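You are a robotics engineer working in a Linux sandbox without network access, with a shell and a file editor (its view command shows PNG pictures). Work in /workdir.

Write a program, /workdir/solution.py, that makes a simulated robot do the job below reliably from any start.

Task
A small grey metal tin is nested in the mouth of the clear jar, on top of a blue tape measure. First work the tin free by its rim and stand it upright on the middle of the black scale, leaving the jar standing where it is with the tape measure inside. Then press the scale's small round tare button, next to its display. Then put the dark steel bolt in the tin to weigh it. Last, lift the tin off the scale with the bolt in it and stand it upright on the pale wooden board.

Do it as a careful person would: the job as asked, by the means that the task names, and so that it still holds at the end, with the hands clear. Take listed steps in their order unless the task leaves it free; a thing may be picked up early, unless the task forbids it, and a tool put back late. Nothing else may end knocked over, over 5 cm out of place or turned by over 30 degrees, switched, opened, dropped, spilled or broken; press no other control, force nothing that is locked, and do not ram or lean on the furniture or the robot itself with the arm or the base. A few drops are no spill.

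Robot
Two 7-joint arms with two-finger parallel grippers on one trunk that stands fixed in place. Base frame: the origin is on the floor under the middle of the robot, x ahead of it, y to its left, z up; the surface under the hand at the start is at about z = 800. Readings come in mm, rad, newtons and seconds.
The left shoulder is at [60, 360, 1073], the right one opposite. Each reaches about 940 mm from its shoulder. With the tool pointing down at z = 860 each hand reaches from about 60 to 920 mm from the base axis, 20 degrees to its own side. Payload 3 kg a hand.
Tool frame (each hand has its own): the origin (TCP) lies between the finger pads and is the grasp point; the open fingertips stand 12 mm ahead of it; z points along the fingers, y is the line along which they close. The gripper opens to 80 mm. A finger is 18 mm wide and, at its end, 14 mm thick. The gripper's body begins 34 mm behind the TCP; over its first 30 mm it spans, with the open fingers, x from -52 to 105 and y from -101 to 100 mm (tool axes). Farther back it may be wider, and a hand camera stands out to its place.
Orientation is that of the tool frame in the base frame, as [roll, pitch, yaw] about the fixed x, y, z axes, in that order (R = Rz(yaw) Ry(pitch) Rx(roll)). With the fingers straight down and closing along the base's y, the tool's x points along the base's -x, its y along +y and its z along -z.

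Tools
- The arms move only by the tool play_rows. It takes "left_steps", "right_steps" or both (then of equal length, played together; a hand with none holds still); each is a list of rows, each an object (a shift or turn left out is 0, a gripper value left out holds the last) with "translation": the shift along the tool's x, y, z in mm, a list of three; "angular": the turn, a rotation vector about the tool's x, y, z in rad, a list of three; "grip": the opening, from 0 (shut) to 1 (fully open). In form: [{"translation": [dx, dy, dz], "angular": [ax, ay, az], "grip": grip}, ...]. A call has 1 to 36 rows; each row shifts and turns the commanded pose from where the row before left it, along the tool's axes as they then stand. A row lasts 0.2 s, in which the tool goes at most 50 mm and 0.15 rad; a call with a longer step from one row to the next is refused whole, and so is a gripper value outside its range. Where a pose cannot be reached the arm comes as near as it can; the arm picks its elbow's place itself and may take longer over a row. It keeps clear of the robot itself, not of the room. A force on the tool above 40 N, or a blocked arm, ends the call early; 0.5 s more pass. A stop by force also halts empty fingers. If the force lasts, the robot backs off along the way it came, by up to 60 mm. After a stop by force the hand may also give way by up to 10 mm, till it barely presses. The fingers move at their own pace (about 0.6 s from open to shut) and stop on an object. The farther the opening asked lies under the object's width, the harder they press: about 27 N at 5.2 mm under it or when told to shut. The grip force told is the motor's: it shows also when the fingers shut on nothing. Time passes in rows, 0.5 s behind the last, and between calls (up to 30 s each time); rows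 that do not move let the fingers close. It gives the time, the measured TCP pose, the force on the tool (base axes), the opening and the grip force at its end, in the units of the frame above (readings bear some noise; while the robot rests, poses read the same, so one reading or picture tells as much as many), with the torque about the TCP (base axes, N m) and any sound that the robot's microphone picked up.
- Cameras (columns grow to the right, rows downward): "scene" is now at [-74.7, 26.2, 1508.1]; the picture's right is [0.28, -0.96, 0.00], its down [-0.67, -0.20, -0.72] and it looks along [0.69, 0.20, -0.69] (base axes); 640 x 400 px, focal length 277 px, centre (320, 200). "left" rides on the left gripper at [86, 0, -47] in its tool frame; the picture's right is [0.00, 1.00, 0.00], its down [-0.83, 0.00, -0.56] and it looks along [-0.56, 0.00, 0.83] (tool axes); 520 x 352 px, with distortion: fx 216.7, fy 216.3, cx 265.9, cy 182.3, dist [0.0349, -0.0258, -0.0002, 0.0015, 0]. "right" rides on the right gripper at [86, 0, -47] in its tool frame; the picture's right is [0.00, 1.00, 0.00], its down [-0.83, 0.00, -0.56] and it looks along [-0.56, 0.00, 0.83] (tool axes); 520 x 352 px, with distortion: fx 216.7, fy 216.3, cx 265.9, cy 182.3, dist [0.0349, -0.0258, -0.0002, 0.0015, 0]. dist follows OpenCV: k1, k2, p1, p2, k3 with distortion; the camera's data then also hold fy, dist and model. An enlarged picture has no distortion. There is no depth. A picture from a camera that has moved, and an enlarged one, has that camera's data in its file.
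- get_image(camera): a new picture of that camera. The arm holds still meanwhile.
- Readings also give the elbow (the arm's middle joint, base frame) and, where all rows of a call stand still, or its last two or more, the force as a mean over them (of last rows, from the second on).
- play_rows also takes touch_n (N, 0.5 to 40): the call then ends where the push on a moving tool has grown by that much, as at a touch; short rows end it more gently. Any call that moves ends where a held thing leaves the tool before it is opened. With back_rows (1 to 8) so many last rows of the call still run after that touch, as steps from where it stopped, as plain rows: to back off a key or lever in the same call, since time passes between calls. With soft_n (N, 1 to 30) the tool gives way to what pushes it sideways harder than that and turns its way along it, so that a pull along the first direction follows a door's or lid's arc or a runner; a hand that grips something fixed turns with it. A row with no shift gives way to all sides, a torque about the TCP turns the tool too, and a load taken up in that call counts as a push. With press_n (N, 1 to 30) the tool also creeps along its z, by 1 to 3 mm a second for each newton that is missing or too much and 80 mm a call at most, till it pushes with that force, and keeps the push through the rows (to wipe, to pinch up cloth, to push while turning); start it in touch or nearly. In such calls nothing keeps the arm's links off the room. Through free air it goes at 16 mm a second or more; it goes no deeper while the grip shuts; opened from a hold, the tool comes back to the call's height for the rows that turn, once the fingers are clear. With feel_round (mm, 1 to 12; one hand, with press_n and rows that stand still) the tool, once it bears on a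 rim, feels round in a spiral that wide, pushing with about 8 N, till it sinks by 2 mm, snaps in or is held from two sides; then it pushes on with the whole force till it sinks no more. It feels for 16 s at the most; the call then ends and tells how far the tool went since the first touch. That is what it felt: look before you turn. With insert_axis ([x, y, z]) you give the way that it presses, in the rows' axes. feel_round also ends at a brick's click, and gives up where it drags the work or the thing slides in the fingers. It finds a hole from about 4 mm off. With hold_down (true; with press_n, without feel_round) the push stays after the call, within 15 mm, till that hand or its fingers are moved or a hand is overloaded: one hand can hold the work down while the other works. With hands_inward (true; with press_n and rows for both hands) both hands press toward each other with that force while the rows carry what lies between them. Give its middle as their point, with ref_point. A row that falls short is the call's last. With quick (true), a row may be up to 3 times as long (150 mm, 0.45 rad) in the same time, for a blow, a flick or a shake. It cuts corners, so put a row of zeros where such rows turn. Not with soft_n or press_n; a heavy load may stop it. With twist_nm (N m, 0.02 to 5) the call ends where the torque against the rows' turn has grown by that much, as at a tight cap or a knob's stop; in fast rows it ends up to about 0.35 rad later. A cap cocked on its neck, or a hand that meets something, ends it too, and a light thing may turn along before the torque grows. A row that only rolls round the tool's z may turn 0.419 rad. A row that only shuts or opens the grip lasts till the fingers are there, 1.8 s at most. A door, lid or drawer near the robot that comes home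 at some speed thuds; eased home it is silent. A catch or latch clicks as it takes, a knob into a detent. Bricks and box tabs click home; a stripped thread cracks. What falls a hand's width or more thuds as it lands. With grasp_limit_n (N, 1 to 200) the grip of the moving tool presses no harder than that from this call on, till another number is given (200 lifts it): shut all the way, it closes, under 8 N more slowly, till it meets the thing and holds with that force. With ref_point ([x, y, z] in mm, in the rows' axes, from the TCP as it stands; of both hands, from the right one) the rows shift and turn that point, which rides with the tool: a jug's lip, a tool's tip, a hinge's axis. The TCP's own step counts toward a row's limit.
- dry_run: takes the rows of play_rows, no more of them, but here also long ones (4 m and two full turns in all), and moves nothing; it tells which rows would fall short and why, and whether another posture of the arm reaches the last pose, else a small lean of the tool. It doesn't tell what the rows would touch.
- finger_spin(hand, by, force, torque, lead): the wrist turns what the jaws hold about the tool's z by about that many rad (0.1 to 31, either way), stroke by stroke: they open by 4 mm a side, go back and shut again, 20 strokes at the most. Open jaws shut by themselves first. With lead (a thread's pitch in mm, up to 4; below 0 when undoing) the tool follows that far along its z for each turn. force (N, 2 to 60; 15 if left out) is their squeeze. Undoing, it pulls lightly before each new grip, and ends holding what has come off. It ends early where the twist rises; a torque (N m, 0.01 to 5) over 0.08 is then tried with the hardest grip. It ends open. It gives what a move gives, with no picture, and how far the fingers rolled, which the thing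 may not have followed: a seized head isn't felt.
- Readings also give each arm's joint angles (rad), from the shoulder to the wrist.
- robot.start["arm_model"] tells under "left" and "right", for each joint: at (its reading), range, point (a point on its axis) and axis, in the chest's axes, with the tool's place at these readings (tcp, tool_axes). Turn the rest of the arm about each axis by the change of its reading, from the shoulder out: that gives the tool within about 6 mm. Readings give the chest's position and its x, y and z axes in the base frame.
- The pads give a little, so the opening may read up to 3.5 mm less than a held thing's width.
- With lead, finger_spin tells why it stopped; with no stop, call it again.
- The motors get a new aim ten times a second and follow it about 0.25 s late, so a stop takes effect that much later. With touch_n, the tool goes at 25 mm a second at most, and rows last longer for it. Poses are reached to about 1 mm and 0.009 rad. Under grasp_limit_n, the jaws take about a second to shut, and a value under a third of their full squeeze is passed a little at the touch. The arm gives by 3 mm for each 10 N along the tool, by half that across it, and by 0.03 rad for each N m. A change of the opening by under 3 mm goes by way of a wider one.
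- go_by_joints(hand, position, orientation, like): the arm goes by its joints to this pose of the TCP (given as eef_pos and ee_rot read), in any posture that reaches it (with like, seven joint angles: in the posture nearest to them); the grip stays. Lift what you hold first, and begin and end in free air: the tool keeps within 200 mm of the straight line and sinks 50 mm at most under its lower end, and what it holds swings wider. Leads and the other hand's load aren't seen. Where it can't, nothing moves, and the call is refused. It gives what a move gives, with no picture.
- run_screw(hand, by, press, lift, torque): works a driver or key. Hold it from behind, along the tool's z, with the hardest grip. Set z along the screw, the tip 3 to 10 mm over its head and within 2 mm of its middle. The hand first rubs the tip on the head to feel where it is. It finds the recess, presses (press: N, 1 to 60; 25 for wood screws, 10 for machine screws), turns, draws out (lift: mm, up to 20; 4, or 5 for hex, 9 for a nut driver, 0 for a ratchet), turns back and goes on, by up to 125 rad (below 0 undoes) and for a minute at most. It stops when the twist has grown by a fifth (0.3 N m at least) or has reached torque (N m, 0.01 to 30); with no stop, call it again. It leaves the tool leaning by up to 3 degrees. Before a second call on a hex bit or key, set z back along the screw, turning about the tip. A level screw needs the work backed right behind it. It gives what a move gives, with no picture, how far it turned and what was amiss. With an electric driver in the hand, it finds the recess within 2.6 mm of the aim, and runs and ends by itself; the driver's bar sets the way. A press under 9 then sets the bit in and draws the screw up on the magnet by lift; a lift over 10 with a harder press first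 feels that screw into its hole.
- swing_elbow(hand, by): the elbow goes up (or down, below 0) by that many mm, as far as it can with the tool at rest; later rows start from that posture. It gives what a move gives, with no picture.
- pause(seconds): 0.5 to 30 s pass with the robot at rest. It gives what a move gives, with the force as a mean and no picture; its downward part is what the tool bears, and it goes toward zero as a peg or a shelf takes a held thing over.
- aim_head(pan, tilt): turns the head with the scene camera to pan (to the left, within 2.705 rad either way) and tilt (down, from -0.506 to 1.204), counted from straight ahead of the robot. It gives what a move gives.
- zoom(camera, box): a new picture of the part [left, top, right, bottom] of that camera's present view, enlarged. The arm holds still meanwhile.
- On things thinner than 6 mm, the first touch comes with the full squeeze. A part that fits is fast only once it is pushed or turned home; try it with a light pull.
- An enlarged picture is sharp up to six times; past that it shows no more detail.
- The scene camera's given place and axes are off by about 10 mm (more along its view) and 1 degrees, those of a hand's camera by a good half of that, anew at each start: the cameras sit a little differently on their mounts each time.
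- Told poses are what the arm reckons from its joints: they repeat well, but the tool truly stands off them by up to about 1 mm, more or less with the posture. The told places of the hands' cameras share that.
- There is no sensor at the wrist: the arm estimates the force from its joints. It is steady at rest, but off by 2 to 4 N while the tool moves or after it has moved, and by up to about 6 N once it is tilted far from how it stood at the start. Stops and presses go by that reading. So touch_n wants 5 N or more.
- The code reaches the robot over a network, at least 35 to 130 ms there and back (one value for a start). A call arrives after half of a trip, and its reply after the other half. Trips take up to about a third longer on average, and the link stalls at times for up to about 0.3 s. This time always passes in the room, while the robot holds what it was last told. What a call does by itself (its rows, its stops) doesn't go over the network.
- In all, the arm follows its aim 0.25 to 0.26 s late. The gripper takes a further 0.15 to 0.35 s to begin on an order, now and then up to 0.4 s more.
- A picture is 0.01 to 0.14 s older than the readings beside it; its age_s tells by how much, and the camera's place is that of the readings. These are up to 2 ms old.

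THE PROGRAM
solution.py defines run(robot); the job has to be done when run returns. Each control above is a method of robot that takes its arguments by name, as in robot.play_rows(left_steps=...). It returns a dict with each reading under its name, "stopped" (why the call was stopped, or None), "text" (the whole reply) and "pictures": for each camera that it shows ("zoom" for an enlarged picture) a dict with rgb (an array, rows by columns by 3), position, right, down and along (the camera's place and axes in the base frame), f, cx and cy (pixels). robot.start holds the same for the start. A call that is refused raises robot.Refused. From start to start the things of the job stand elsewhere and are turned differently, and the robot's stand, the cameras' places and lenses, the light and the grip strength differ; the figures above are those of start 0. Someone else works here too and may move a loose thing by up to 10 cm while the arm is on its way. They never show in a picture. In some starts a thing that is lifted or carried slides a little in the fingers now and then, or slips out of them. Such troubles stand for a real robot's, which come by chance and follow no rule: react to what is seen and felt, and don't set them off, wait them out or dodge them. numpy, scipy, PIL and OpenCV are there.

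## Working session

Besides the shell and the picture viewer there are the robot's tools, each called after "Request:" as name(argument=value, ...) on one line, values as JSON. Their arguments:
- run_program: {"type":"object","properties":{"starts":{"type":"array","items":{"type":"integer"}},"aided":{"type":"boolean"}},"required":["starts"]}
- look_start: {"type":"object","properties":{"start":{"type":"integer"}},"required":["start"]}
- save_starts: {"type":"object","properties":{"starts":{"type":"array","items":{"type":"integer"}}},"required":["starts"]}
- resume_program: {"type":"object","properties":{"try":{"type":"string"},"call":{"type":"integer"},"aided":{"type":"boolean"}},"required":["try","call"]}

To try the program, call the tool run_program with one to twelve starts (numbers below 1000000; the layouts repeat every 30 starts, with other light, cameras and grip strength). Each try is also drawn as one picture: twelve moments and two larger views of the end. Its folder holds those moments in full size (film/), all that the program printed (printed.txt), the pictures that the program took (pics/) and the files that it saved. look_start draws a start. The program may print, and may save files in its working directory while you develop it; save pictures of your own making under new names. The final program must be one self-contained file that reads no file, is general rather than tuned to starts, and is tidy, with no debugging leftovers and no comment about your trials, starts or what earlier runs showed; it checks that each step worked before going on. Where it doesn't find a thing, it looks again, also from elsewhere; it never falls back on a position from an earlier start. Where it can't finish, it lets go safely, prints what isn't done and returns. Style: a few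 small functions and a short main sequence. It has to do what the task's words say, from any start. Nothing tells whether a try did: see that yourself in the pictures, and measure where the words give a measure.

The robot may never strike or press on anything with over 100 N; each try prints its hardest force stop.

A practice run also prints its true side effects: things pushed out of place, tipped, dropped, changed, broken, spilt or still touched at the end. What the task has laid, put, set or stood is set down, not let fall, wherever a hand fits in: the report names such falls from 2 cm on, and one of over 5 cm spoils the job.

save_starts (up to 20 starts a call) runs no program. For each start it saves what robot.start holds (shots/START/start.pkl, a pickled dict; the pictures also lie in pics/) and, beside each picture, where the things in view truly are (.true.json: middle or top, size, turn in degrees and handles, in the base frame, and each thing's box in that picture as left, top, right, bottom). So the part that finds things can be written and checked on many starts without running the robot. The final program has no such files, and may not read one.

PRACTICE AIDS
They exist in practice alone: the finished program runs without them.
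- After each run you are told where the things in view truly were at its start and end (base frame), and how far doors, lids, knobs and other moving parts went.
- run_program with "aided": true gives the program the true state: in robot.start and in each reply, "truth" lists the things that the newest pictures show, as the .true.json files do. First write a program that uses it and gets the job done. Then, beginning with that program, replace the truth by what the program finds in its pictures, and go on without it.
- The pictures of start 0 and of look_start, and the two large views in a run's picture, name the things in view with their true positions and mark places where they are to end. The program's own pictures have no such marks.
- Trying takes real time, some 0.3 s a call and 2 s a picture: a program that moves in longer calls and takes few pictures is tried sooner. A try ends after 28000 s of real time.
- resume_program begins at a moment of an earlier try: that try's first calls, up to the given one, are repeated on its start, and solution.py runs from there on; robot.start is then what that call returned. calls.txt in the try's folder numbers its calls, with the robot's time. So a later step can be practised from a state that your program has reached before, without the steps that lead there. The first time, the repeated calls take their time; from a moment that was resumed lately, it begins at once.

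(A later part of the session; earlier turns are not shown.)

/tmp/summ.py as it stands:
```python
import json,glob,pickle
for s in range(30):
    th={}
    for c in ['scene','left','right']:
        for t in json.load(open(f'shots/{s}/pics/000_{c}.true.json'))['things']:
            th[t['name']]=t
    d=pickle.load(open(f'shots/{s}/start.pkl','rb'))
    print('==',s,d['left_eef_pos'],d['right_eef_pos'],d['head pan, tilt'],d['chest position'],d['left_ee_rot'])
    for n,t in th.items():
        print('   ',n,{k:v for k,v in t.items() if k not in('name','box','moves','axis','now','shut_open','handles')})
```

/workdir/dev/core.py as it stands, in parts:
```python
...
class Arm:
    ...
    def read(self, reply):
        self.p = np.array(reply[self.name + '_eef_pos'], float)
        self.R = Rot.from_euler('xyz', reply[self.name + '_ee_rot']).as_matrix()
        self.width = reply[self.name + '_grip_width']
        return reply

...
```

Request:
run_program(starts=[921453,808456,754601,432105,736958,228577,496213,266005,31784,710881])

```text
start 921453: the program ran to its end; ended at 209 s after 113 calls; force stops 0; side effects: none; picture: runs/020_start921453/film.png
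truly, at the start (base frame, mm): small tin middle [809.0, -126.0, 906.0], turned -90.0 degrees; kitchen scale pan top [668.0, 160.0, 818.0], turned -90.0 degrees; kitchen scale tare button middle [564.0, 105.0, 819.0], slid to -0.0 (shut 0.0, open 2.0); bolt middle [844.0, 73.0, 806.0], turned -152.0 degrees; cage base board middle [662.0, -90.0, 807.0], turned 97.0 degrees; kitchen scale middle [650.0, 160.0, 809.0], turned -90.0 degrees
truly, at the end (base frame, mm): small tin middle [663.0, -91.0, 850.0], turned -88.0 degrees; kitchen scale pan top [668.0, 160.0, 818.0], turned -90.0 degrees; kitchen scale tare button middle [564.0, 105.0, 819.0], slid to -0.0 (shut 0.0, open 2.0); bolt middle [659.0, -97.0, 825.0], turned -51.0 degrees; cage base board middle [662.0, -90.0, 807.0], turned 97.0 degrees; bottle cap middle [889.0, -331.0, 995.0], turned -70.0 degrees; kitchen scale middle [650.0, 160.0, 809.0], turned -90.0 degrees
truly, parts that move: kitchen scale tare button slides from 0 (shut) to 2 (open) mm: -0 at the start, -0 to 1.5 on the way, -0 at the end; row of wire tips turns from 0 (shut) to 120 (open) degrees: -0 at the start, -0 to -0 on the way, -0 at the end; long-nose pliers handle turns from 0 (shut) to 30 (open) degrees: 0 at the start, 0 to 0 on the way, 0 at the end; row of wire ends turns from 0 (shut) to 100 (open) degrees: 0 at the start, 0 to 0 on the way, 0 at the end; row of wire tips turns from 0 (shut) to 120 (open) degrees: -0 at the start, -0 to -0 on the way, -0 at the end; row of wire tips turns from 0 (shut) to 120 (open) degrees: -0 at the start, -0 to -0 on the way, -0 at the end
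Done.
time 208.9 calls 113 views 32

start 808456: the program ran to its end; ended at 208 s after 113 calls; force stops 0; side effects: none; picture: runs/020_start808456/film.png
truly, at the start (base frame, mm): small tin middle [759.0, -126.0, 906.0], turned -90.0 degrees; kitchen scale pan top [618.0, 160.0, 818.0], turned -90.0 degrees; kitchen scale tare button middle [514.0, 105.0, 819.0], slid to -0.0 (shut 0.0, open 2.0); bolt middle [772.0, 107.0, 806.0], turned -4.0 degrees; cage base board middle [591.0, -221.0, 807.0], turned -86.0 degrees; bottle cap middle [839.0, -331.0, 995.0], turned -70.0 degrees; brush jar middle [760.0, -130.0, 860.0], turned -90.0 degrees; kitchen scale middle [600.0, 160.0, 809.0], turned -90.0 degrees
truly, at the end (base frame, mm): small tin middle [592.0, -222.0, 850.0], turned -89.0 degrees; kitchen scale pan top [618.0, 160.0, 818.0], turned -90.0 degrees; kitchen scale tare button middle [514.0, 105.0, 819.0], slid to -0.0 (shut 0.0, open 2.0); bolt middle [586.0, -221.0, 825.0], turned -72.0 degrees; cage base board middle [591.0, -221.0, 807.0], turned -86.0 degrees; bottle cap middle [839.0, -331.0, 995.0], turned -70.0 degrees; kitchen scale middle [600.0, 160.0, 809.0], turned -90.0 degrees; water bottle middle [839.0, -331.0, 899.0], turned -70.0 degrees
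truly, parts that move: kitchen scale tare button slides from 0 (shut) to 2 (open) mm: -0 at the start, -0 to 1.6 on the way, -0 at the end; row of wire tips turns from 0 (shut) to 120 (open) degrees: -0 at the start, -0 to -0 on the way, -0 at the end; row of wire ends turns from 0 (shut) to 100 (open) degrees: -0 at the start, -0 to -0 on the way, -0 at the end; row of wire ends turns from 0 (shut) to 100 (open) degrees: -0 at the start, -0 to -0 on the way, -0 at the end; row of wire tips turns from 0 (shut) to 120 (open) degrees: -0 at the start, -0 to -0 on the way, -0 at the end; row of wire ends turns from 0 (shut) to 100 (open) degrees: 0 at the start, 0 to 0 on the way, 0 at the end; row of wire tips turns from 0 (shut) to 120 (open) degrees: -0 at the start, -0 to -0 on the way, -0 at the end; row of wire tips turns from 0 (shut) to 120 (open) degrees: -0 at the start, -0 to -0 on the way, -0 at the end
Done.
time 207.7 calls 113 views 32

start 754601: the program ran to its end; ended at 215 s after 113 calls; force stops 0; side effects: none; picture: runs/020_start754601/film.png
truly, at the start (base frame, mm): small tin middle [759.0, -176.0, 906.0], turned -90.0 degrees; kitchen scale pan top [618.0, 110.0, 818.0], turned -90.0 degrees; kitchen scale tare button middle [514.0, 55.0, 819.0], slid to -0.0 (shut 0.0, open 2.0); bolt middle [772.0, 1.0, 806.0], turned 152.0 degrees; cage base board middle [612.0, -168.0, 807.0], turned 83.0 degrees; bottle cap middle [839.0, -381.0, 995.0], turned -70.0 degrees
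truly, at the end (base frame, mm): small tin middle [614.0, -172.0, 850.0], turned -86.0 degrees; kitchen scale pan top [618.0, 110.0, 818.0], turned -90.0 degrees; kitchen scale tare button middle [514.0, 55.0, 819.0], slid to -0.0 (shut 0.0, open 2.0); bolt middle [608.0, -172.0, 825.0], turned 121.0 degrees; cage base board middle [612.0, -168.0, 807.0], turned 83.0 degrees; bottle cap middle [839.0, -381.0, 995.0], turned -70.0 degrees; water bottle middle [839.0, -381.0, 899.0], turned -70.0 degrees
truly, parts that move: kitchen scale tare button slides from 0 (shut) to 2 (open) mm: -0 at the start, -0 to 1.5 on the way, -0 at the end; row of wire ends turns from 0 (shut) to 100 (open) degrees: -0 at the start, -0 to -0 on the way, -0 at the end; row of wire tips turns from 0 (shut) to 120 (open) degrees: -0 at the start, -0 to -0 on the way, -0 at the end; row of wire ends turns from 0 (shut) to 100 (open) degrees: -0 at the start, -0 to -0 on the way, -0 at the end; row of wire tips turns from 0 (shut) to 120 (open) degrees: -0 at the start, -0 to -0 on the way, -0 at the end; row of wire ends turns from 0 (shut) to 100 (open) degrees: -0 at the start, -0 to -0 on the way, -0 at the end; row of wire ends turns from 0 (shut) to 100 (open) degrees: -0 at the start, -0 to -0 on the way, -0 at the end; long-nose pliers handle turns from 0 (shut) to 30 (open) degrees: 0 at the start, 0 to 0 on the way, 0 at the end
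Done.
time 215.2 calls 113 views 32

start 432105: the program ran to its end; ended at 197 s after 102 calls; force stops 0; side effects: none; picture: runs/020_start432105/film.png
truly, at the start (base frame, mm): small tin middle [760.0, -126.0, 906.0], turned -90.0 degrees; kitchen scale pan top [618.0, 160.0, 818.0], turned -90.0 degrees; kitchen scale tare button middle [514.0, 105.0, 819.0], slid to -0.0 (shut 0.0, open 2.0); bolt middle [720.0, 36.0, 806.0], turned -86.0 degrees; cage base board middle [573.0, -183.0, 807.0], turned -104.0 degrees; kitchen scale middle [600.0, 160.0, 809.0], turned -90.0 degrees; bottle cap middle [839.0, -331.0, 995.0], turned -70.0 degrees
truly, at the end (base frame, mm): small tin middle [575.0, -186.0, 850.0], turned -90.0 degrees; kitchen scale pan top [618.0, 160.0, 818.0], turned -90.0 degrees; kitchen scale tare button middle [514.0, 105.0, 819.0], slid to -0.0 (shut 0.0, open 2.0); bolt middle [569.0, -187.0, 825.0], turned -59.0 degrees; cage base board middle [573.0, -183.0, 807.0], turned -104.0 degrees; bottle cap middle [839.0, -331.0, 995.0], turned -70.0 degrees; kitchen scale middle [600.0, 160.0, 809.0], turned -90.0 degrees; water bottle middle [839.0, -331.0, 899.0], turned -70.0 degrees
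truly, parts that move: kitchen scale tare button slides from 0 (shut) to 2 (open) mm: -0 at the start, -0 to 1.6 on the way, -0 at the end; row of wire tips turns from 0 (shut) to 120 (open) degrees: -0 at the start, -0 to -0 on the way, -0 at the end; row of wire ends turns from 0 (shut) to 100 (open) degrees: -0 at the start, -0 to -0 on the way, -0 at the end; row of wire ends turns from 0 (shut) to 100 (open) degrees: -0 at the start, -0 to -0 on the way, -0 at the end; row of wire tips turns from 0 (shut) to 120 (open) degrees: -0 at the start, -0 to -0 on the way, -0 at the end; row of wire tips turns from 0 (shut) to 120 (open) degrees: -0 at the start, -0 to -0 on the way, -0 at the end; row of wire ends turns from 0 (shut) to 100 (open) degrees: 0 at the start, 0 to 0 on the way, 0 at the end; row of wire tips turns from 0 (shut) to 120 (open) degrees: -0 at the start, -0 to -0 on the way, -0 at the end
Done.
time 197.3 calls 102 views 31

start 736958: the program ran to its end; ended at 195 s after 103 calls; force stops 0; side effects: none; picture: runs/020_start736958/film.png
truly, at the start (base frame, mm): small tin middle [810.0, -76.0, 906.0], turned -90.0 degrees; kitchen scale pan top [668.0, 210.0, 818.0], turned -90.0 degrees; kitchen scale tare button middle [564.0, 155.0, 819.0], slid to -0.0 (shut 0.0, open 2.0); bolt middle [841.0, 186.0, 806.0], turned -122.0 degrees; cage base board middle [623.0, -252.0, 807.0], turned -66.0 degrees; bottle cap middle [889.0, -281.0, 995.0], turned -70.0 degrees; kitchen scale middle [650.0, 210.0, 809.0], turned -90.0 degrees
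truly, at the end (base frame, mm): small tin middle [626.0, -255.0, 850.0], turned -104.0 degrees; kitchen scale pan top [668.0, 210.0, 818.0], turned -90.0 degrees; kitchen scale tare button middle [564.0, 155.0, 819.0], slid to -0.0 (shut 0.0, open 2.0); bolt middle [622.0, -262.0, 825.0], turned -68.0 degrees; cage base board middle [623.0, -252.0, 807.0], turned -66.0 degrees; kitchen scale middle [650.0, 210.0, 809.0], turned -90.0 degrees; bottle cap middle [889.0, -281.0, 995.0], turned -70.0 degrees
truly, parts that move: kitchen scale tare button slides from 0 (shut) to 2 (open) mm: -0 at the start, -0 to 1.5 on the way, -0 at the end; long-nose pliers handle turns from 0 (shut) to 30 (open) degrees: 0 at the start, 0 to 0 on the way, 0 at the end; row of wire ends turns from 0 (shut) to 100 (open) degrees: -0 at the start, -0 to -0 on the way, -0 at the end; row of wire tips turns from 0 (shut) to 120 (open) degrees: -0 at the start, -0 to -0 on the way, -0 at the end; row of wire tips turns from 0 (shut) to 120 (open) degrees: -0 at the start, -0 to -0 on the way, -0 at the end; row of wire tips turns from 0 (shut) to 120 (open) degrees: -0 at the start, -0 to -0 on the way, -0 at the end; row of wire tips turns from 0 (shut) to 120 (open) degrees: -0 at the start, -0 to -0 on the way, -0 at the end
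Done.
time 195.0 calls 103 views 31

start 228577: the program ran to its end; ended at 196 s after 102 calls; force stops 0; side effects: none; picture: runs/020_start228577/film.png
truly, at the start (base frame, mm): small tin middle [859.0, -126.0, 906.0], turned -90.0 degrees; kitchen scale pan top [718.0, 160.0, 818.0], turned -90.0 degrees; kitchen scale tare button middle [614.0, 105.0, 819.0], slid to -0.0 (shut 0.0, open 2.0); bolt middle [903.0, 173.0, 806.0], turned 134.0 degrees; cage base board middle [664.0, -264.0, 807.0], turned -105.0 degrees; kitchen scale middle [700.0, 160.0, 809.0], turned -90.0 degrees
truly, at the end (base frame, mm): small tin middle [664.0, -265.0, 850.0], turned -94.0 degrees; kitchen scale pan top [718.0, 160.0, 818.0], turned -90.0 degrees; kitchen scale tare button middle [614.0, 105.0, 819.0], slid to -0.0 (shut 0.0, open 2.0); bolt middle [659.0, -268.0, 825.0], turned 113.0 degrees; cage base board middle [664.0, -264.0, 807.0], turned -105.0 degrees
truly, parts that move: kitchen scale tare button slides from 0 (shut) to 2 (open) mm: -0 at the start, -0 to 1.5 on the way, -0 at the end; long-nose pliers handle turns from 0 (shut) to 30 (open) degrees: 0 at the start, 0 to 0 on the way, 0 at the end
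Done.
time 196.3 calls 102 views 31

start 496213: the program ran to its end; ended at 209 s after 113 calls; force stops 0; side effects: none; picture: runs/020_start496213/film.png
truly, at the start (base frame, mm): small tin middle [809.0, -126.0, 906.0], turned -90.0 degrees; kitchen scale pan top [668.0, 160.0, 818.0], turned -90.0 degrees; kitchen scale tare button middle [564.0, 105.0, 819.0], slid to -0.0 (shut 0.0, open 2.0); bolt middle [899.0, 153.0, 806.0], turned -156.0 degrees; cage base board middle [596.0, -233.0, 807.0], turned -78.0 degrees; bottle cap middle [889.0, -331.0, 995.0], turned -70.0 degrees; water bottle middle [889.0, -331.0, 899.0], turned -70.0 degrees; brush jar middle [810.0, -130.0, 860.0], turned -90.0 degrees; tape measure middle [810.0, -130.0, 837.0], turned -90.0 degrees; wire frame middle [917.0, -330.0, 812.0], turned -92.0 degrees; wire frame middle [913.0, -331.0, 808.0], turned -92.0 degrees; wire frame middle [923.0, -322.0, 814.0], turned -84.0 degrees; wire frame middle [921.0, -328.0, 810.0], turned -84.0 degrees; wire frame middle [913.0, -327.0, 801.0], turned -91.0 degrees; wire frame middle [918.0, -332.0, 805.0], turned -91.0 degrees; wire frame middle [925.0, -328.0, 807.0], turned -84.0 degrees
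truly, at the end (base frame, mm): small tin middle [597.0, -235.0, 850.0], turned -96.0 degrees; kitchen scale pan top [668.0, 160.0, 818.0], turned -90.0 degrees; kitchen scale tare button middle [564.0, 105.0, 819.0], slid to -0.0 (shut 0.0, open 2.0); bolt middle [590.0, -238.0, 825.0], turned -63.0 degrees; cage base board middle [596.0, -233.0, 807.0], turned -78.0 degrees; bottle cap middle [889.0, -331.0, 995.0], turned -70.0 degrees; kitchen scale middle [650.0, 160.0, 809.0], turned -90.0 degrees
truly, parts that move: kitchen scale tare button slides from 0 (shut) to 2 (open) mm: -0 at the start, -0 to 1.5 on the way, -0 at the end; long-nose pliers handle turns from 0 (shut) to 30 (open) degrees: 0 at the start, 0 to 0 on the way, 0 at the end; row of wire ends turns from 0 (shut) to 100 (open) degrees: 0 at the start, 0 to 0 on the way, 0 at the end; row of wire tips turns from 0 (shut) to 120 (open) degrees: -0 at the start, -0 to -0 on the way, -0 at the end; row of wire tips turns from 0 (shut) to 120 (open) degrees: -0 at the start, -0 to -0 on the way, -0 at the end
Done.
time 209.2 calls 113 views 32

start 266005: the program ran to its end; ended at 200 s after 102 calls; force stops 0; side effects: none; picture: runs/020_start266005/film.png
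truly, at the start (base frame, mm): small tin middle [760.0, -126.0, 906.0], turned -90.0 degrees; kitchen scale pan top [618.0, 160.0, 818.0], turned -90.0 degrees; kitchen scale tare button middle [514.0, 105.0, 819.0], slid to -0.0 (shut 0.0, open 2.0); bolt middle [751.0, -19.0, 806.0], turned -136.0 degrees; cage base board middle [535.0, -116.0, 807.0], turned -84.0 degrees; bottle cap middle [839.0, -331.0, 995.0], turned -70.0 degrees; kitchen scale middle [600.0, 160.0, 809.0], turned -90.0 degrees; water bottle middle [839.0, -331.0, 899.0], turned -70.0 degrees; brush jar middle [760.0, -130.0, 860.0], turned -90.0 degrees
truly, at the end (base frame, mm): small tin middle [536.0, -118.0, 850.0], turned -83.0 degrees; kitchen scale pan top [618.0, 160.0, 818.0], turned -90.0 degrees; kitchen scale tare button middle [514.0, 105.0, 819.0], slid to -0.0 (shut 0.0, open 2.0); bolt middle [531.0, -120.0, 825.0], turned -50.0 degrees; cage base board middle [535.0, -116.0, 807.0], turned -84.0 degrees; bottle cap middle [839.0, -331.0, 995.0], turned -70.0 degrees; kitchen scale middle [600.0, 160.0, 809.0], turned -90.0 degrees; water bottle middle [839.0, -331.0, 899.0], turned -70.0 degrees
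truly, parts that move: kitchen scale tare button slides from 0 (shut) to 2 (open) mm: -0 at the start, -0 to 1.5 on the way, -0 at the end; row of wire tips turns from 0 (shut) to 120 (open) degrees: -0 at the start, -0 to -0 on the way, -0 at the end; row of wire ends turns from 0 (shut) to 100 (open) degrees: -0 at the start, -0 to -0 on the way, -0 at the end; row of wire ends turns from 0 (shut) to 100 (open) degrees: -0 at the start, -0 to -0 on the way, -0 at the end; row of wire tips turns from 0 (shut) to 120 (open) degrees: -0 at the start, -0 to -0 on the way, -0 at the end; row of wire ends turns from 0 (shut) to 100 (open) degrees: 0 at the start, 0 to 0 on the way, 0 at the end; row of wire tips turns from 0 (shut) to 120 (open) degrees: -0 at the start, -0 to -0 on the way, -0 at the end; row of wire tips turns from 0 (shut) to 120 (open) degrees: -0 at the start, -0 to -0 on the way, -0 at the end
Done.
time 199.8 calls 102 views 31

start 31784: the program ran to its end; ended at 207 s after 113 calls; force stops 0; side effects: none; picture: runs/020_start31784/film.png
truly, at the start (base frame, mm): small tin middle [760.0, -126.0, 906.0], turned -90.0 degrees; kitchen scale pan top [618.0, 160.0, 818.0], turned -90.0 degrees; kitchen scale tare button middle [514.0, 105.0, 819.0], slid to -0.0 (shut 0.0, open 2.0); bolt middle [827.0, 123.0, 806.0], turned -20.0 degrees; cage base board middle [575.0, -150.0, 807.0], turned 86.0 degrees; bottle cap middle [839.0, -331.0, 995.0], turned -70.0 degrees; brush jar middle [760.0, -130.0, 860.0], turned -90.0 degrees; water bottle middle [839.0, -331.0, 899.0], turned -70.0 degrees; tape measure middle [760.0, -130.0, 837.0], turned -90.0 degrees; kitchen scale middle [600.0, 160.0, 809.0], turned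 -90.0 degrees; wire frame middle [867.0, -330.0, 812.0], turned -92.0 degrees; wire frame middle [863.0, -331.0, 808.0], turned -92.0 degrees; wire frame middle [873.0, -322.0, 814.0], turned -84.0 degrees; wire frame middle [871.0, -327.0, 810.0], turned -84.0 degrees; wire frame middle [863.0, -327.0, 801.0], turned -91.0 degrees; wire frame middle [868.0, -332.0, 805.0], turned -91.0 degrees
truly, at the end (base frame, mm): small tin middle [576.0, -152.0, 850.0], turned -86.0 degrees; kitchen scale pan top [618.0, 160.0, 818.0], turned -90.0 degrees; kitchen scale tare button middle [514.0, 105.0, 819.0], slid to -0.0 (shut 0.0, open 2.0); bolt middle [570.0, -155.0, 825.0], turned -59.0 degrees; cage base board middle [575.0, -150.0, 807.0], turned 86.0 degrees; bottle cap middle [839.0, -331.0, 995.0], turned -70.0 degrees; kitchen scale middle [600.0, 160.0, 809.0], turned -90.0 degrees; water bottle middle [839.0, -331.0, 899.0], turned -70.0 degrees
truly, parts that move: kitchen scale tare button slides from 0 (shut) to 2 (open) mm: -0 at the start, -0 to 1.6 on the way, -0 at the end; row of wire tips turns from 0 (shut) to 120 (open) degrees: -0 at the start, -0 to -0 on the way, -0 at the end; row of wire ends turns from 0 (shut) to 100 (open) degrees: -0 at the start, -0 to -0 on the way, -0 at the end; row of wire ends turns from 0 (shut) to 100 (open) degrees: -0 at the start, -0 to -0 on the way, -0 at the end; row of wire tips turns from 0 (shut) to 120 (open) degrees: -0 at the start, -0 to -0 on the way, -0 at the end; row of wire ends turns from 0 (shut) to 100 (open) degrees: 0 at the start, 0 to 0 on the way, 0 at the end; row of wire tips turns from 0 (shut) to 120 (open) degrees: -0 at the start, -0 to -0 on the way, -0 at the end; row of wire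 tips turns from 0 (shut) to 120 (open) degrees: -0 at the start, -0 to -0 on the way, -0 at the end
Done.
time 206.6 calls 113 views 32

start 710881: the program ran to its end; ended at 214 s after 118 calls; force stops 0; side effects: none; picture: runs/020_start710881/film.png
truly, at the start (base frame, mm): small tin middle [810.0, -76.0, 906.0], turned -90.0 degrees; kitchen scale pan top [668.0, 210.0, 818.0], turned -90.0 degrees; kitchen scale tare button middle [564.0, 155.0, 819.0], slid to -0.0 (shut 0.0, open 2.0); bolt middle [799.0, 117.0, 806.0], turned -12.0 degrees; cage base board middle [588.0, -114.0, 807.0], turned 91.0 degrees; bottle cap middle [889.0, -281.0, 995.0], turned -70.0 degrees; kitchen scale middle [650.0, 210.0, 809.0], turned -90.0 degrees
truly, at the end (base frame, mm): small tin middle [587.0, -117.0, 850.0], turned -81.0 degrees; kitchen scale pan top [668.0, 210.0, 818.0], turned -90.0 degrees; kitchen scale tare button middle [564.0, 155.0, 819.0], slid to -0.0 (shut 0.0, open 2.0); bolt middle [588.0, -123.0, 825.0], turned 127.0 degrees; cage base board middle [588.0, -114.0, 807.0], turned 91.0 degrees; kitchen scale middle [650.0, 210.0, 809.0], turned -90.0 degrees; bottle cap middle [889.0, -281.0, 995.0], turned -70.0 degrees
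truly, parts that move: kitchen scale tare button slides from 0 (shut) to 2 (open) mm: -0 at the start, -0 to 1.6 on the way, -0 at the end; long-nose pliers handle turns from 0 (shut) to 30 (open) degrees: 0 at the start, 0 to 0 on the way, 0 at the end; row of wire ends turns from 0 (shut) to 100 (open) degrees: -0 at the start, -0 to -0 on the way, -0 at the end; row of wire tips turns from 0 (shut) to 120 (open) degrees: -0 at the start, -0 to -0 on the way, -0 at the end; row of wire ends turns from 0 (shut) to 100 (open) degrees: 0 at the start, 0 to 0 on the way, 0 at the end; row of wire tips turns from 0 (shut) to 120 (open) degrees: -0 at the start, -0 to -0 on the way, -0 at the end; row of wire tips turns from 0 (shut) to 120 (open) degrees: -0 at the start, -0 to -0 on the way, -0 at the end; row of wire tips turns from 0 (shut) to 120 (open) degrees: -0 at the start, -0 to -0 on the way, -0 at the end
Done.
time 213.6 calls 118 views 33
```

```bash
cd /workdir && python3 dev/summ.py 020 && python3 dev/margins.py 020 && cmp <(cat dev/core.py dev/hook.py) solution.py && echo "solution = core + hook"
```

```text
020_start31784 pb pb tin dz+2 w4.7/4.6/4.6 z:T tin dz+0 w4.6/4.6/4.6 | Done. time 206.6 calls 113 views 32
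020_start228577 pb tin dz+1 w4.2/4.0/4.0 z:T tin dz+1 w4.2/4.0/4.0 | Done. time 196.3 calls 102 views 31
020_start266005 pb tin dz+1 w4.4/4.4/4.2 z:T tin dz+1 w4.4/4.4/4.4 | Done. time 199.8 calls 102 views 31
020_start432105 pb tin dz+1 w4.3/4.3/4.3 z:T tin dz+1 w4.7/4.3/4.3 | Done. time 197.3 calls 102 views 31
020_start496213 pb pb tin dz+2 w4.7/4.3/4.3 z:T tin dz+1 w4.7/4.7/4.7 | Done. time 209.2 calls 113 views 32
020_start710881 pb pb tin dz+3 w4.5/4.5/4.5 z:T tin dz+2 w4.2/4.2/4.2 | Done. time 213.6 calls 118 views 33
020_start736958 pb tin dz+2 w4.8/4.8/4.5 z:T tin dz+1 w4.8/4.8/4.8 | Done. time 195.0 calls 103 views 31
020_start754601 pb pb tin dz+2 w4.4/4.4/4.4 z:T tin dz+2 w4.4/4.4/4.4 | Done. time 215.2 calls 113 views 32
020_start808456 pb pb tin dz+0 w4.5/4.5/4.2 z:T tin dz-0 w4.2/4.2/4.0 | Done. time 207.7 calls 113 views 32
020_start921453 pb pb tin dz+1 w4.5/4.5/4.5 z:T tin dz+0 w4.5/4.5/4.5 | Done. time 208.9 calls 113 views 32
10 runs
find_board:see_board         n= 30 med=0.91 max=0.95 low: 0.82(0_710881,#31) 0.83(0_266005,#29) 0.86(0_266005,#25)
find_board:survey            n= 10 med=0.77 max=0.92 low: 0.66(0_710881,#2) 0.72(0_266005,#2) 0.74(0_432105,#2)
find_bolt:fetch_bolt         n= 20 med=0.8 max=0.87 low: 0.73(0_31784,#12) 0.73(0_432105,#12) 0.75(0_228577,#12)
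find_bolt:pinch_bolt         n=  7 med=0.79 max=0.83 low: 0.74(0_710881,#15) 0.77(0_710881,#16) 0.77(0_754601,#15)
find_button:tare             n= 10 med=0.64 max=0.77 low: 0.6(0_31784,#22) 0.61(0_754601,#22) 0.63(0_432105,#21)
find_scale:see_scale         n= 30 med=0.88 max=0.9 low: 0.83(0_808456,#13) 0.84(0_808456,#16) 0.84(0_808456,#20)
find_scale:survey            n= 10 med=0.92 max=0.94 low: 0.86(0_432105,#2) 0.88(0_710881,#2) 0.89(0_754601,#2)
fit_rim2:pinch_tin           n= 20 med=0.94 max=0.98 low: 0.82(0_808456,#27, #28) 0.87(0_808456,#17, #18) 0.89(0_921453,#17, #18)
fit_rim:carry_bolt           n= 10 med=0.94 max=0.96 low: 0.87(0_921453,#24) 0.88(0_736958,#23) 0.9(0_266005,#23)
fit_rim:pinch_tin            n= 20 med=0.95 max=0.99 low: 0.89(0_921453,#18) 0.91(0_31784,#18) 0.92(0_228577,#17)
fit_rim:see_tin              n= 60 med=1.0 max=1.0 low: 0.64(0_31784,#7) 0.88(0_266005,#30) 0.91(0_736958,#30)
jar z                        n= 10 med=941.1 max=942.6 low: 939.6(0_808456,) 940.9(0_228577,) 941.0(0_432105,)
pinch_bolt count             n= 10 med=-2 max=-1 low: -2(0_31784,) -2(0_496213,) -2(0_710881,)
pinch_tin count              n= 10 med=-2 max=-2 low: -2(0_228577,) -2(0_266005,) -2(0_31784,)
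spot_rim2:calibrate          n= 10 med=0.62 max=0.64 low: 0.56(0_921453,#5, #6) 0.57(0_496213,#5, #6) 0.58(0_710881,#5, #6)
spot_rim:carry_bolt          n= 10 med=0.6 max=0.66 low: 0.53(0_921453,#24) 0.54(0_228577,#23) 0.56(0_31784,#24)
spot_rim:see_tin             n= 60 med=0.77 max=0.86 low: 0.72(0_808456,#21) 0.73(0_710881,#28) 0.73(0_921453,#27)
solution = core + hook
```

View /workdir/runs/020_start710881/film.png

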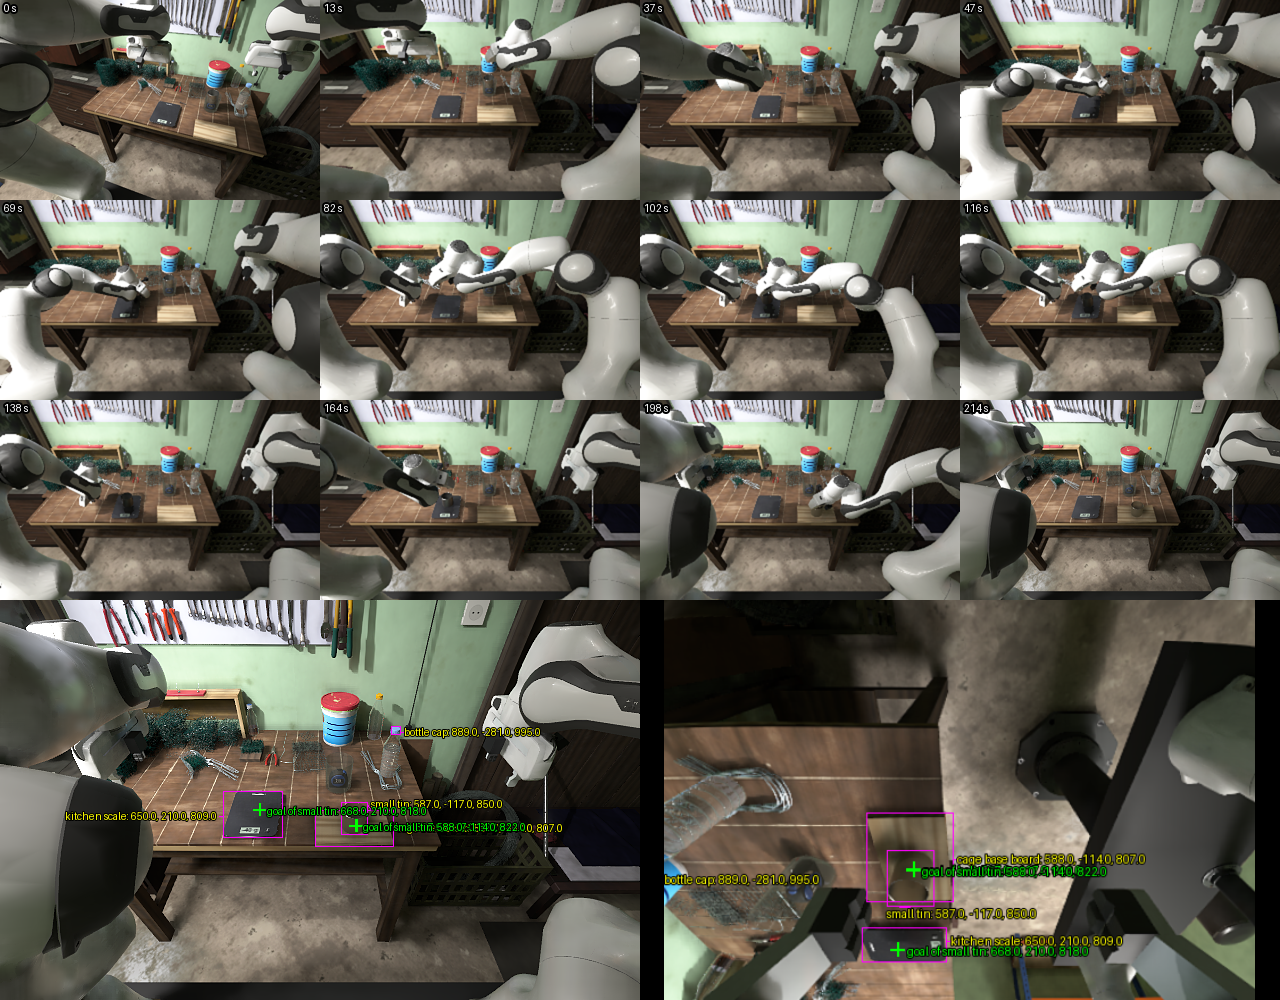

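```bash
cd /workdir && cp dev/core.py solution.py && python3 -c "import ast;ast.parse(open('solution.py').read())" && (python3 -m pyflakes solution.py 2>&1 | head); grep -nE "open\(|pickle|truth|imwrite|np\.load|sleep" solution.py; grep -n "print(" solution.py; wc -l solution.py; md5sum solution.py
```

```text
python3.13: No module named pyflakes
846:            print(f"Not done: {', '.join(name for name, _ in steps[k:])} ({why}).")
862:        print('Done.')
862 solution.py
f09ef8cdb5c99b411afdcebc9f0c388e  solution.py
```

Request:
run_program(starts=[495634,880583,63002,363978,771679,508200,9506,206472,278842,417808])

```text
start 495634: the program ran to its end; ended at 213 s after 113 calls; force stops 0; side effects: none; picture: runs/021_start495634/film.png
truly, at the start (base frame, mm): small tin middle [810.0, -126.0, 906.0], turned -90.0 degrees; kitchen scale pan top [668.0, 160.0, 818.0], turned -90.0 degrees; kitchen scale tare button middle [564.0, 105.0, 819.0], slid to -0.0 (shut 0.0, open 2.0); bolt middle [808.0, 193.0, 806.0], turned -25.0 degrees; cage base board middle [585.0, -132.0, 807.0], turned -93.0 degrees; kitchen scale middle [650.0, 160.0, 809.0], turned -90.0 degrees
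truly, at the end (base frame, mm): small tin middle [587.0, -133.0, 850.0], turned -91.0 degrees; kitchen scale pan top [668.0, 160.0, 818.0], turned -90.0 degrees; kitchen scale tare button middle [564.0, 105.0, 819.0], slid to -0.0 (shut 0.0, open 2.0); bolt middle [590.0, -131.0, 825.0], turned -53.0 degrees; cage base board middle [585.0, -132.0, 807.0], turned -93.0 degrees; bottle cap middle [889.0, -331.0, 995.0], turned -70.0 degrees; kitchen scale middle [650.0, 160.0, 809.0], turned -90.0 degrees
truly, parts that move: kitchen scale tare button slides from 0 (shut) to 2 (open) mm: -0 at the start, -0 to 1.6 on the way, -0 at the end; row of wire tips turns from 0 (shut) to 120 (open) degrees: -0 at the start, -0 to -0 on the way, -0 at the end; long-nose pliers handle turns from 0 (shut) to 30 (open) degrees: 0 at the start, 0 to 0 on the way, 0 at the end; row of wire ends turns from 0 (shut) to 100 (open) degrees: 0 at the start, 0 to 0 on the way, 0 at the end; row of wire tips turns from 0 (shut) to 120 (open) degrees: -0 at the start, -0 to -0 on the way, -0 at the end; row of wire tips turns from 0 (shut) to 120 (open) degrees: -0 at the start, -0 to -0 on the way, -0 at the end; row of wire tips turns from 0 (shut) to 120 (open) degrees: -0 at the start, -0 to -0 on the way, -0 at the end
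Done.

start 880583: the program ran to its end; ended at 204 s after 113 calls; force stops 0; side effects: none; picture: runs/021_start880583/film.png
truly, at the start (base frame, mm): small tin middle [809.0, -176.0, 906.0], turned -90.0 degrees; kitchen scale pan top [668.0, 110.0, 818.0], turned -90.0 degrees; kitchen scale tare button middle [564.0, 55.0, 819.0], slid to -0.0 (shut 0.0, open 2.0); bolt middle [849.0, 9.0, 806.0], turned 153.0 degrees; cage base board middle [604.0, -178.0, 807.0], turned 100.0 degrees
truly, at the end (base frame, mm): small tin middle [608.0, -178.0, 850.0], turned -95.0 degrees; kitchen scale pan top [668.0, 110.0, 818.0], turned -90.0 degrees; kitchen scale tare button middle [564.0, 55.0, 819.0], slid to -0.0 (shut 0.0, open 2.0); bolt middle [608.0, -180.0, 825.0], turned 103.0 degrees; cage base board middle [604.0, -178.0, 807.0], turned 100.0 degrees; bottle cap middle [889.0, -381.0, 995.0], turned -70.0 degrees
truly, parts that move: kitchen scale tare button slides from 0 (shut) to 2 (open) mm: -0 at the start, -0 to 1.5 on the way, -0 at the end; row of wire tips turns from 0 (shut) to 120 (open) degrees: -0 at the start, -0 to -0 on the way, -0 at the end; row of wire tips turns from 0 (shut) to 120 (open) degrees: -0 at the start, -0 to -0 on the way, -0 at the end; long-nose pliers handle turns from 0 (shut) to 30 (open) degrees: 0 at the start, 0 to 0 on the way, 0 at the end
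Done.

start 63002: the program ran to its end; ended at 197 s after 102 calls; force stops 0; side effects: none; picture: runs/021_start63002/film.png
truly, at the start (base frame, mm): small tin middle [759.0, -76.0, 906.0], turned -90.0 degrees; kitchen scale pan top [618.0, 210.0, 818.0], turned -90.0 degrees; kitchen scale tare button middle [514.0, 155.0, 819.0], slid to -0.0 (shut 0.0, open 2.0); bolt middle [823.0, 165.0, 806.0], turned 87.0 degrees; cage base board middle [581.0, -190.0, 807.0], turned -75.0 degrees; kitchen scale middle [600.0, 210.0, 809.0], turned -90.0 degrees; bottle cap middle [839.0, -281.0, 995.0], turned -70.0 degrees
truly, at the end (base frame, mm): small tin middle [586.0, -192.0, 850.0], turned -94.0 degrees; kitchen scale pan top [618.0, 210.0, 818.0], turned -90.0 degrees; kitchen scale tare button middle [514.0, 155.0, 819.0], slid to -0.0 (shut 0.0, open 2.0); bolt middle [580.0, -193.0, 825.0], turned 116.0 degrees; cage base board middle [581.0, -190.0, 807.0], turned -75.0 degrees; kitchen scale middle [600.0, 210.0, 809.0], turned -90.0 degrees; bottle cap middle [839.0, -281.0, 995.0], turned -70.0 degrees
truly, parts that move: kitchen scale tare button slides from 0 (shut) to 2 (open) mm: -0 at the start, -0 to 1.5 on the way, -0 at the end; long-nose pliers handle turns from 0 (shut) to 30 (open) degrees: 0 at the start, 0 to 0 on the way, 0 at the end; row of wire ends turns from 0 (shut) to 100 (open) degrees: -0 at the start, -0 to -0 on the way, -0 at the end; row of wire ends turns from 0 (shut) to 100 (open) degrees: -0 at the start, -0 to -0 on the way, -0 at the end; row of wire tips turns from 0 (shut) to 120 (open) degrees: -0 at the start, -0 to -0 on the way, -0 at the end; row of wire tips turns from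 0 (shut) to 120 (open) degrees: -0 at the start, -0 to -0 on the way, -0 at the end; row of wire tips turns from 0 (shut) to 120 (open) degrees: -0 at the start, -0 to -0 on the way, -0 at the end; row of wire tips turns from 0 (shut) to 120 (open) degrees: -0 at the start, -0 to -0 on the way, -0 at the end
Done.

start 363978: the program ran to its end; ended at 211 s after 113 calls; force stops 0; side effects: none; picture: runs/021_start363978/film.png
truly, at the start (base frame, mm): small tin middle [810.0, -76.0, 906.0], turned -90.0 degrees; kitchen scale pan top [668.0, 210.0, 818.0], turned -90.0 degrees; kitchen scale tare button middle [564.0, 155.0, 819.0], slid to -0.0 (shut 0.0, open 2.0); bolt middle [911.0, 230.0, 806.0], turned -11.0 degrees; cage base board middle [619.0, -192.0, 807.0], turned -128.0 degrees; kitchen scale middle [650.0, 210.0, 809.0], turned -90.0 degrees
truly, at the end (base frame, mm): small tin middle [620.0, -191.0, 850.0], turned -97.0 degrees; kitchen scale pan top [668.0, 210.0, 818.0], turned -90.0 degrees; kitchen scale tare button middle [564.0, 155.0, 819.0], slid to -0.0 (shut 0.0, open 2.0); bolt middle [619.0, -192.0, 825.0], turned -70.0 degrees; cage base board middle [619.0, -192.0, 807.0], turned -128.0 degrees; kitchen scale middle [650.0, 210.0, 809.0], turned -90.0 degrees; bottle cap middle [889.0, -281.0, 995.0], turned -70.0 degrees
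truly, parts that move: kitchen scale tare button slides from 0 (shut) to 2 (open) mm: -0 at the start, -0 to 1.5 on the way, -0 at the end; long-nose pliers handle turns from 0 (shut) to 30 (open) degrees: 0 at the start, 0 to 0 on the way, 0 at the end; row of wire tips turns from 0 (shut) to 120 (open) degrees: -0 at the start, -0 to -0 on the way, -0 at the end; row of wire ends turns from 0 (shut) to 100 (open) degrees: 0 at the start, 0 to 0 on the way, 0 at the end; row of wire tips turns from 0 (shut) to 120 (open) degrees: -0 at the start, -0 to -0 on the way, -0 at the end; row of wire tips turns from 0 (shut) to 120 (open) degrees: -0 at the start, -0 to -0 on the way, -0 at the end; row of wire ends turns from 0 (shut) to 100 (open) degrees: 0 at the start, 0 to 0 on the way, 0 at the end; row of wire tips turns from 0 (shut) to 120 (open) degrees: -0 at the start, -0 to -0 on the way, -0 at the end
Done.

start 771679: the program ran to its end; ended at 198 s after 102 calls; force stops 0; side effects: none; picture: runs/021_start771679/film.png
truly, at the start (base frame, mm): small tin middle [859.0, -126.0, 906.0], turned -90.0 degrees; kitchen scale pan top [718.0, 160.0, 818.0], turned -90.0 degrees; kitchen scale tare button middle [614.0, 105.0, 819.0], slid to -0.0 (shut 0.0, open 2.0); bolt middle [856.0, 76.0, 806.0], turned -85.0 degrees; cage base board middle [711.0, -290.0, 807.0], turned 83.0 degrees; bottle cap middle [939.0, -331.0, 995.0], turned -70.0 degrees; kitchen scale middle [700.0, 160.0, 809.0], turned -90.0 degrees; brush jar middle [860.0, -130.0, 860.0], turned -90.0 degrees; water bottle middle [939.0, -331.0, 899.0], turned -70.0 degrees
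truly, at the end (base frame, mm): small tin middle [711.0, -290.0, 850.0], turned -111.0 degrees; kitchen scale pan top [718.0, 160.0, 818.0], turned -90.0 degrees; kitchen scale tare button middle [614.0, 105.0, 819.0], slid to -0.0 (shut 0.0, open 2.0); bolt middle [705.0, -294.0, 825.0], turned -67.0 degrees; cage base board middle [711.0, -290.0, 807.0], turned 83.0 degrees
truly, parts that move: kitchen scale tare button slides from 0 (shut) to 2 (open) mm: -0 at the start, -0 to 1.5 on the way, -0 at the end; long-nose pliers handle turns from 0 (shut) to 30 (open) degrees: 0 at the start, 0 to 0 on the way, 0 at the end
Done.

start 508200: the program ran to its end; ended at 212 s after 114 calls; force stops 0; side effects: none; picture: runs/021_start508200/film.png
truly, at the start (base frame, mm): small tin middle [809.0, -126.0, 906.0], turned -90.0 degrees; kitchen scale pan top [668.0, 160.0, 818.0], turned -90.0 degrees; kitchen scale tare button middle [564.0, 105.0, 819.0], slid to -0.0 (shut 0.0, open 2.0); bolt middle [856.0, 78.0, 806.0], turned 173.0 degrees; cage base board middle [608.0, -81.0, 807.0], turned 85.0 degrees; kitchen scale middle [650.0, 160.0, 809.0], turned -90.0 degrees
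truly, at the end (base frame, mm): small tin middle [609.0, -82.0, 850.0], turned -79.0 degrees; kitchen scale pan top [668.0, 160.0, 818.0], turned -90.0 degrees; kitchen scale tare button middle [564.0, 105.0, 819.0], slid to -0.0 (shut 0.0, open 2.0); bolt middle [609.0, -90.0, 825.0], turned 118.0 degrees; cage base board middle [608.0, -81.0, 807.0], turned 85.0 degrees; bottle cap middle [889.0, -331.0, 995.0], turned -70.0 degrees; kitchen scale middle [650.0, 160.0, 809.0], turned -90.0 degrees
truly, parts that move: kitchen scale tare button slides from 0 (shut) to 2 (open) mm: -0 at the start, -0 to 1.5 on the way, -0 at the end; long-nose pliers handle turns from 0 (shut) to 30 (open) degrees: 0 at the start, 0 to 0 on the way, 0 at the end
Done.

start 9506: the program ran to its end; ended at 209 s after 113 calls; force stops 0; side effects: none; picture: runs/021_start9506/film.png
truly, at the start (base frame, mm): small tin middle [809.0, -126.0, 906.0], turned -90.0 degrees; kitchen scale pan top [668.0, 160.0, 818.0], turned -90.0 degrees; kitchen scale tare button middle [564.0, 105.0, 819.0], slid to -0.0 (shut 0.0, open 2.0); bolt middle [864.0, 122.0, 806.0], turned 177.0 degrees; cage base board middle [600.0, -112.0, 807.0], turned -94.0 degrees; kitchen scale middle [650.0, 160.0, 809.0], turned -90.0 degrees; bottle cap middle [889.0, -331.0, 995.0], turned -70.0 degrees
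truly, at the end (base frame, mm): small tin middle [602.0, -112.0, 850.0], turned -82.0 degrees; kitchen scale pan top [668.0, 160.0, 818.0], turned -90.0 degrees; kitchen scale tare button middle [564.0, 105.0, 819.0], slid to -0.0 (shut 0.0, open 2.0); bolt middle [599.0, -105.0, 825.0], turned -68.0 degrees; cage base board middle [600.0, -112.0, 807.0], turned -94.0 degrees; bottle cap middle [889.0, -331.0, 995.0], turned -70.0 degrees; kitchen scale middle [650.0, 160.0, 809.0], turned -90.0 degrees
truly, parts that move: kitchen scale tare button slides from 0 (shut) to 2 (open) mm: -0 at the start, -0 to 1.4 on the way, -0 at the end; row of wire ends turns from 0 (shut) to 100 (open) degrees: -0 at the start, -0 to -0 on the way, -0 at the end; row of wire tips turns from 0 (shut) to 120 (open) degrees: -0 at the start, -0 to -0 on the way, -0 at the end; long-nose pliers handle turns from 0 (shut) to 30 (open) degrees: 0 at the start, 0 to 0 on the way, 0 at the end; row of wire tips turns from 0 (shut) to 120 (open) degrees: -0 at the start, -0 to -0 on the way, -0 at the end; row of wire tips turns from 0 (shut) to 120 (open) degrees: -0 at the start, -0 to -0 on the way, -0 at the end
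Done.

start 206472: the program ran to its end; ended at 191 s after 102 calls; force stops 0; side effects: none; picture: runs/021_start206472/film.png
truly, at the start (base frame, mm): small tin middle [759.0, -76.0, 906.0], turned -90.0 degrees; kitchen scale pan top [618.0, 210.0, 818.0], turned -90.0 degrees; kitchen scale tare button middle [514.0, 155.0, 819.0], slid to -0.0 (shut 0.0, open 2.0); bolt middle [750.0, 113.0, 806.0], turned 92.0 degrees; cage base board middle [567.0, -187.0, 807.0], turned -123.0 degrees; bottle cap middle [839.0, -281.0, 995.0], turned -70.0 degrees; water bottle middle [839.0, -281.0, 899.0], turned -70.0 degrees; brush jar middle [760.0, -80.0, 860.0], turned -90.0 degrees
truly, at the end (base frame, mm): small tin middle [570.0, -190.0, 850.0], turned -97.0 degrees; kitchen scale pan top [618.0, 210.0, 818.0], turned -90.0 degrees; kitchen scale tare button middle [514.0, 155.0, 819.0], slid to -0.0 (shut 0.0, open 2.0); bolt middle [568.0, -195.0, 825.0], turned 113.0 degrees; cage base board middle [567.0, -187.0, 807.0], turned -123.0 degrees; kitchen scale middle [600.0, 210.0, 809.0], turned -90.0 degrees; bottle cap middle [839.0, -281.0, 995.0], turned -70.0 degrees
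truly, parts that move: kitchen scale tare button slides from 0 (shut) to 2 (open) mm: -0 at the start, -0 to 1.5 on the way, -0 at the end; long-nose pliers handle turns from 0 (shut) to 30 (open) degrees: 0 at the start, 0 to 0 on the way, 0 at the end; row of wire ends turns from 0 (shut) to 100 (open) degrees: -0 at the start, -0 to -0 on the way, -0 at the end; row of wire ends turns from 0 (shut) to 100 (open) degrees: -0 at the start, -0 to -0 on the way, -0 at the end; row of wire tips turns from 0 (shut) to 120 (open) degrees: -0 at the start, -0 to -0 on the way, -0 at the end; row of wire tips turns from 0 (shut) to 120 (open) degrees: -0 at the start, -0 to -0 on the way, -0 at the end; row of wire tips turns from 0 (shut) to 120 (open) degrees: -0 at the start, -0 to -0 on the way, -0 at the end; row of wire tips turns from 0 (shut) to 120 (open) degrees: -0 at the start, -0 to -0 on the way, -0 at the end
Done.

start 278842: the program ran to its end; ended at 211 s after 113 calls; force stops 0; side effects: none; picture: runs/021_start278842/film.png
truly, at the start (base frame, mm): small tin middle [759.0, -126.0, 906.0], turned -90.0 degrees; kitchen scale pan top [618.0, 160.0, 818.0], turned -90.0 degrees; kitchen scale tare button middle [514.0, 105.0, 819.0], slid to -0.0 (shut 0.0, open 2.0); bolt middle [796.0, 143.0, 806.0], turned 166.0 degrees; cage base board middle [579.0, -274.0, 807.0], turned 1.0 degrees; bottle cap middle [839.0, -331.0, 995.0], turned -70.0 degrees; kitchen scale middle [600.0, 160.0, 809.0], turned -90.0 degrees; water bottle middle [839.0, -331.0, 899.0], turned -70.0 degrees
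truly, at the end (base frame, mm): small tin middle [584.0, -276.0, 850.0], turned -108.0 degrees; kitchen scale pan top [618.0, 160.0, 818.0], turned -90.0 degrees; kitchen scale tare button middle [514.0, 105.0, 819.0], slid to -0.0 (shut 0.0, open 2.0); bolt middle [578.0, -277.0, 825.0], turned 101.0 degrees; cage base board middle [579.0, -274.0, 807.0], turned 1.0 degrees; bottle cap middle [839.0, -331.0, 995.0], turned -70.0 degrees; kitchen scale middle [600.0, 160.0, 809.0], turned -90.0 degrees; water bottle middle [839.0, -331.0, 899.0], turned -70.0 degrees
truly, parts that move: kitchen scale tare button slides from 0 (shut) to 2 (open) mm: -0 at the start, -0 to 1.6 on the way, -0 at the end; row of wire tips turns from 0 (shut) to 120 (open) degrees: -0 at the start, -0 to -0 on the way, -0 at the end; row of wire ends turns from 0 (shut) to 100 (open) degrees: -0 at the start, -0 to -0 on the way, -0 at the end; row of wire ends turns from 0 (shut) to 100 (open) degrees: -0 at the start, -0 to -0 on the way, -0 at the end; row of wire tips turns from 0 (shut) to 120 (open) degrees: -0 at the start, -0 to -0 on the way, -0 at the end; row of wire ends turns from 0 (shut) to 100 (open) degrees: 0 at the start, 0 to 0 on the way, 0 at the end; row of wire tips turns from 0 (shut) to 120 (open) degrees: -0 at the start, -0 to -0 on the way, -0 at the end; row of wire tips turns from 0 (shut) to 120 (open) degrees: -0 at the start, -0 to -0 on the way, -0 at the end
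Done.

start 417808: the program ran to its end; ended at 195 s after 102 calls; force stops 0; side effects: none; picture: runs/021_start417808/film.png
truly, at the start (base frame, mm): small tin middle [759.0, -126.0, 906.0], turned -90.0 degrees; kitchen scale pan top [618.0, 160.0, 818.0], turned -90.0 degrees; kitchen scale tare button middle [514.0, 105.0, 819.0], slid to -0.0 (shut 0.0, open 2.0); bolt middle [785.0, 156.0, 806.0], turned 137.0 degrees; cage base board middle [550.0, -91.0, 807.0], turned -79.0 degrees; kitchen scale middle [600.0, 160.0, 809.0], turned -90.0 degrees
truly, at the end (base frame, mm): small tin middle [554.0, -93.0, 850.0], turned -83.0 degrees; kitchen scale pan top [618.0, 160.0, 818.0], turned -90.0 degrees; kitchen scale tare button middle [514.0, 105.0, 819.0], slid to -0.0 (shut 0.0, open 2.0); bolt middle [548.0, -94.0, 825.0], turned 123.0 degrees; cage base board middle [550.0, -91.0, 807.0], turned -79.0 degrees; bottle cap middle [839.0, -331.0, 995.0], turned -70.0 degrees; kitchen scale middle [600.0, 160.0, 809.0], turned -90.0 degrees; water bottle middle [839.0, -331.0, 899.0], turned -70.0 degrees
truly, parts that move: kitchen scale tare button slides from 0 (shut) to 2 (open) mm: -0 at the start, -0 to 1.6 on the way, -0 at the end; row of wire tips turns from 0 (shut) to 120 (open) degrees: -0 at the start, -0 to -0 on the way, -0 at the end; row of wire ends turns from 0 (shut) to 100 (open) degrees: -0 at the start, -0 to -0 on the way, -0 at the end; row of wire tips turns from 0 (shut) to 120 (open) degrees: -0 at the start, -0 to -0 on the way, -0 at the end; row of wire ends turns from 0 (shut) to 100 (open) degrees: 0 at the start, 0 to 0 on the way, 0 at the end; row of wire tips turns from 0 (shut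) to 120 (open) degrees: -0 at the start, -0 to -0 on the way, -0 at the end; row of wire tips turns from 0 (shut) to 120 (open) degrees: -0 at the start, -0 to -0 on the way, -0 at the end; row of wire ends turns from 0 (shut) to 100 (open) degrees: -0 at the start, -0 to -0 on the way, -0 at the end
Done.
```

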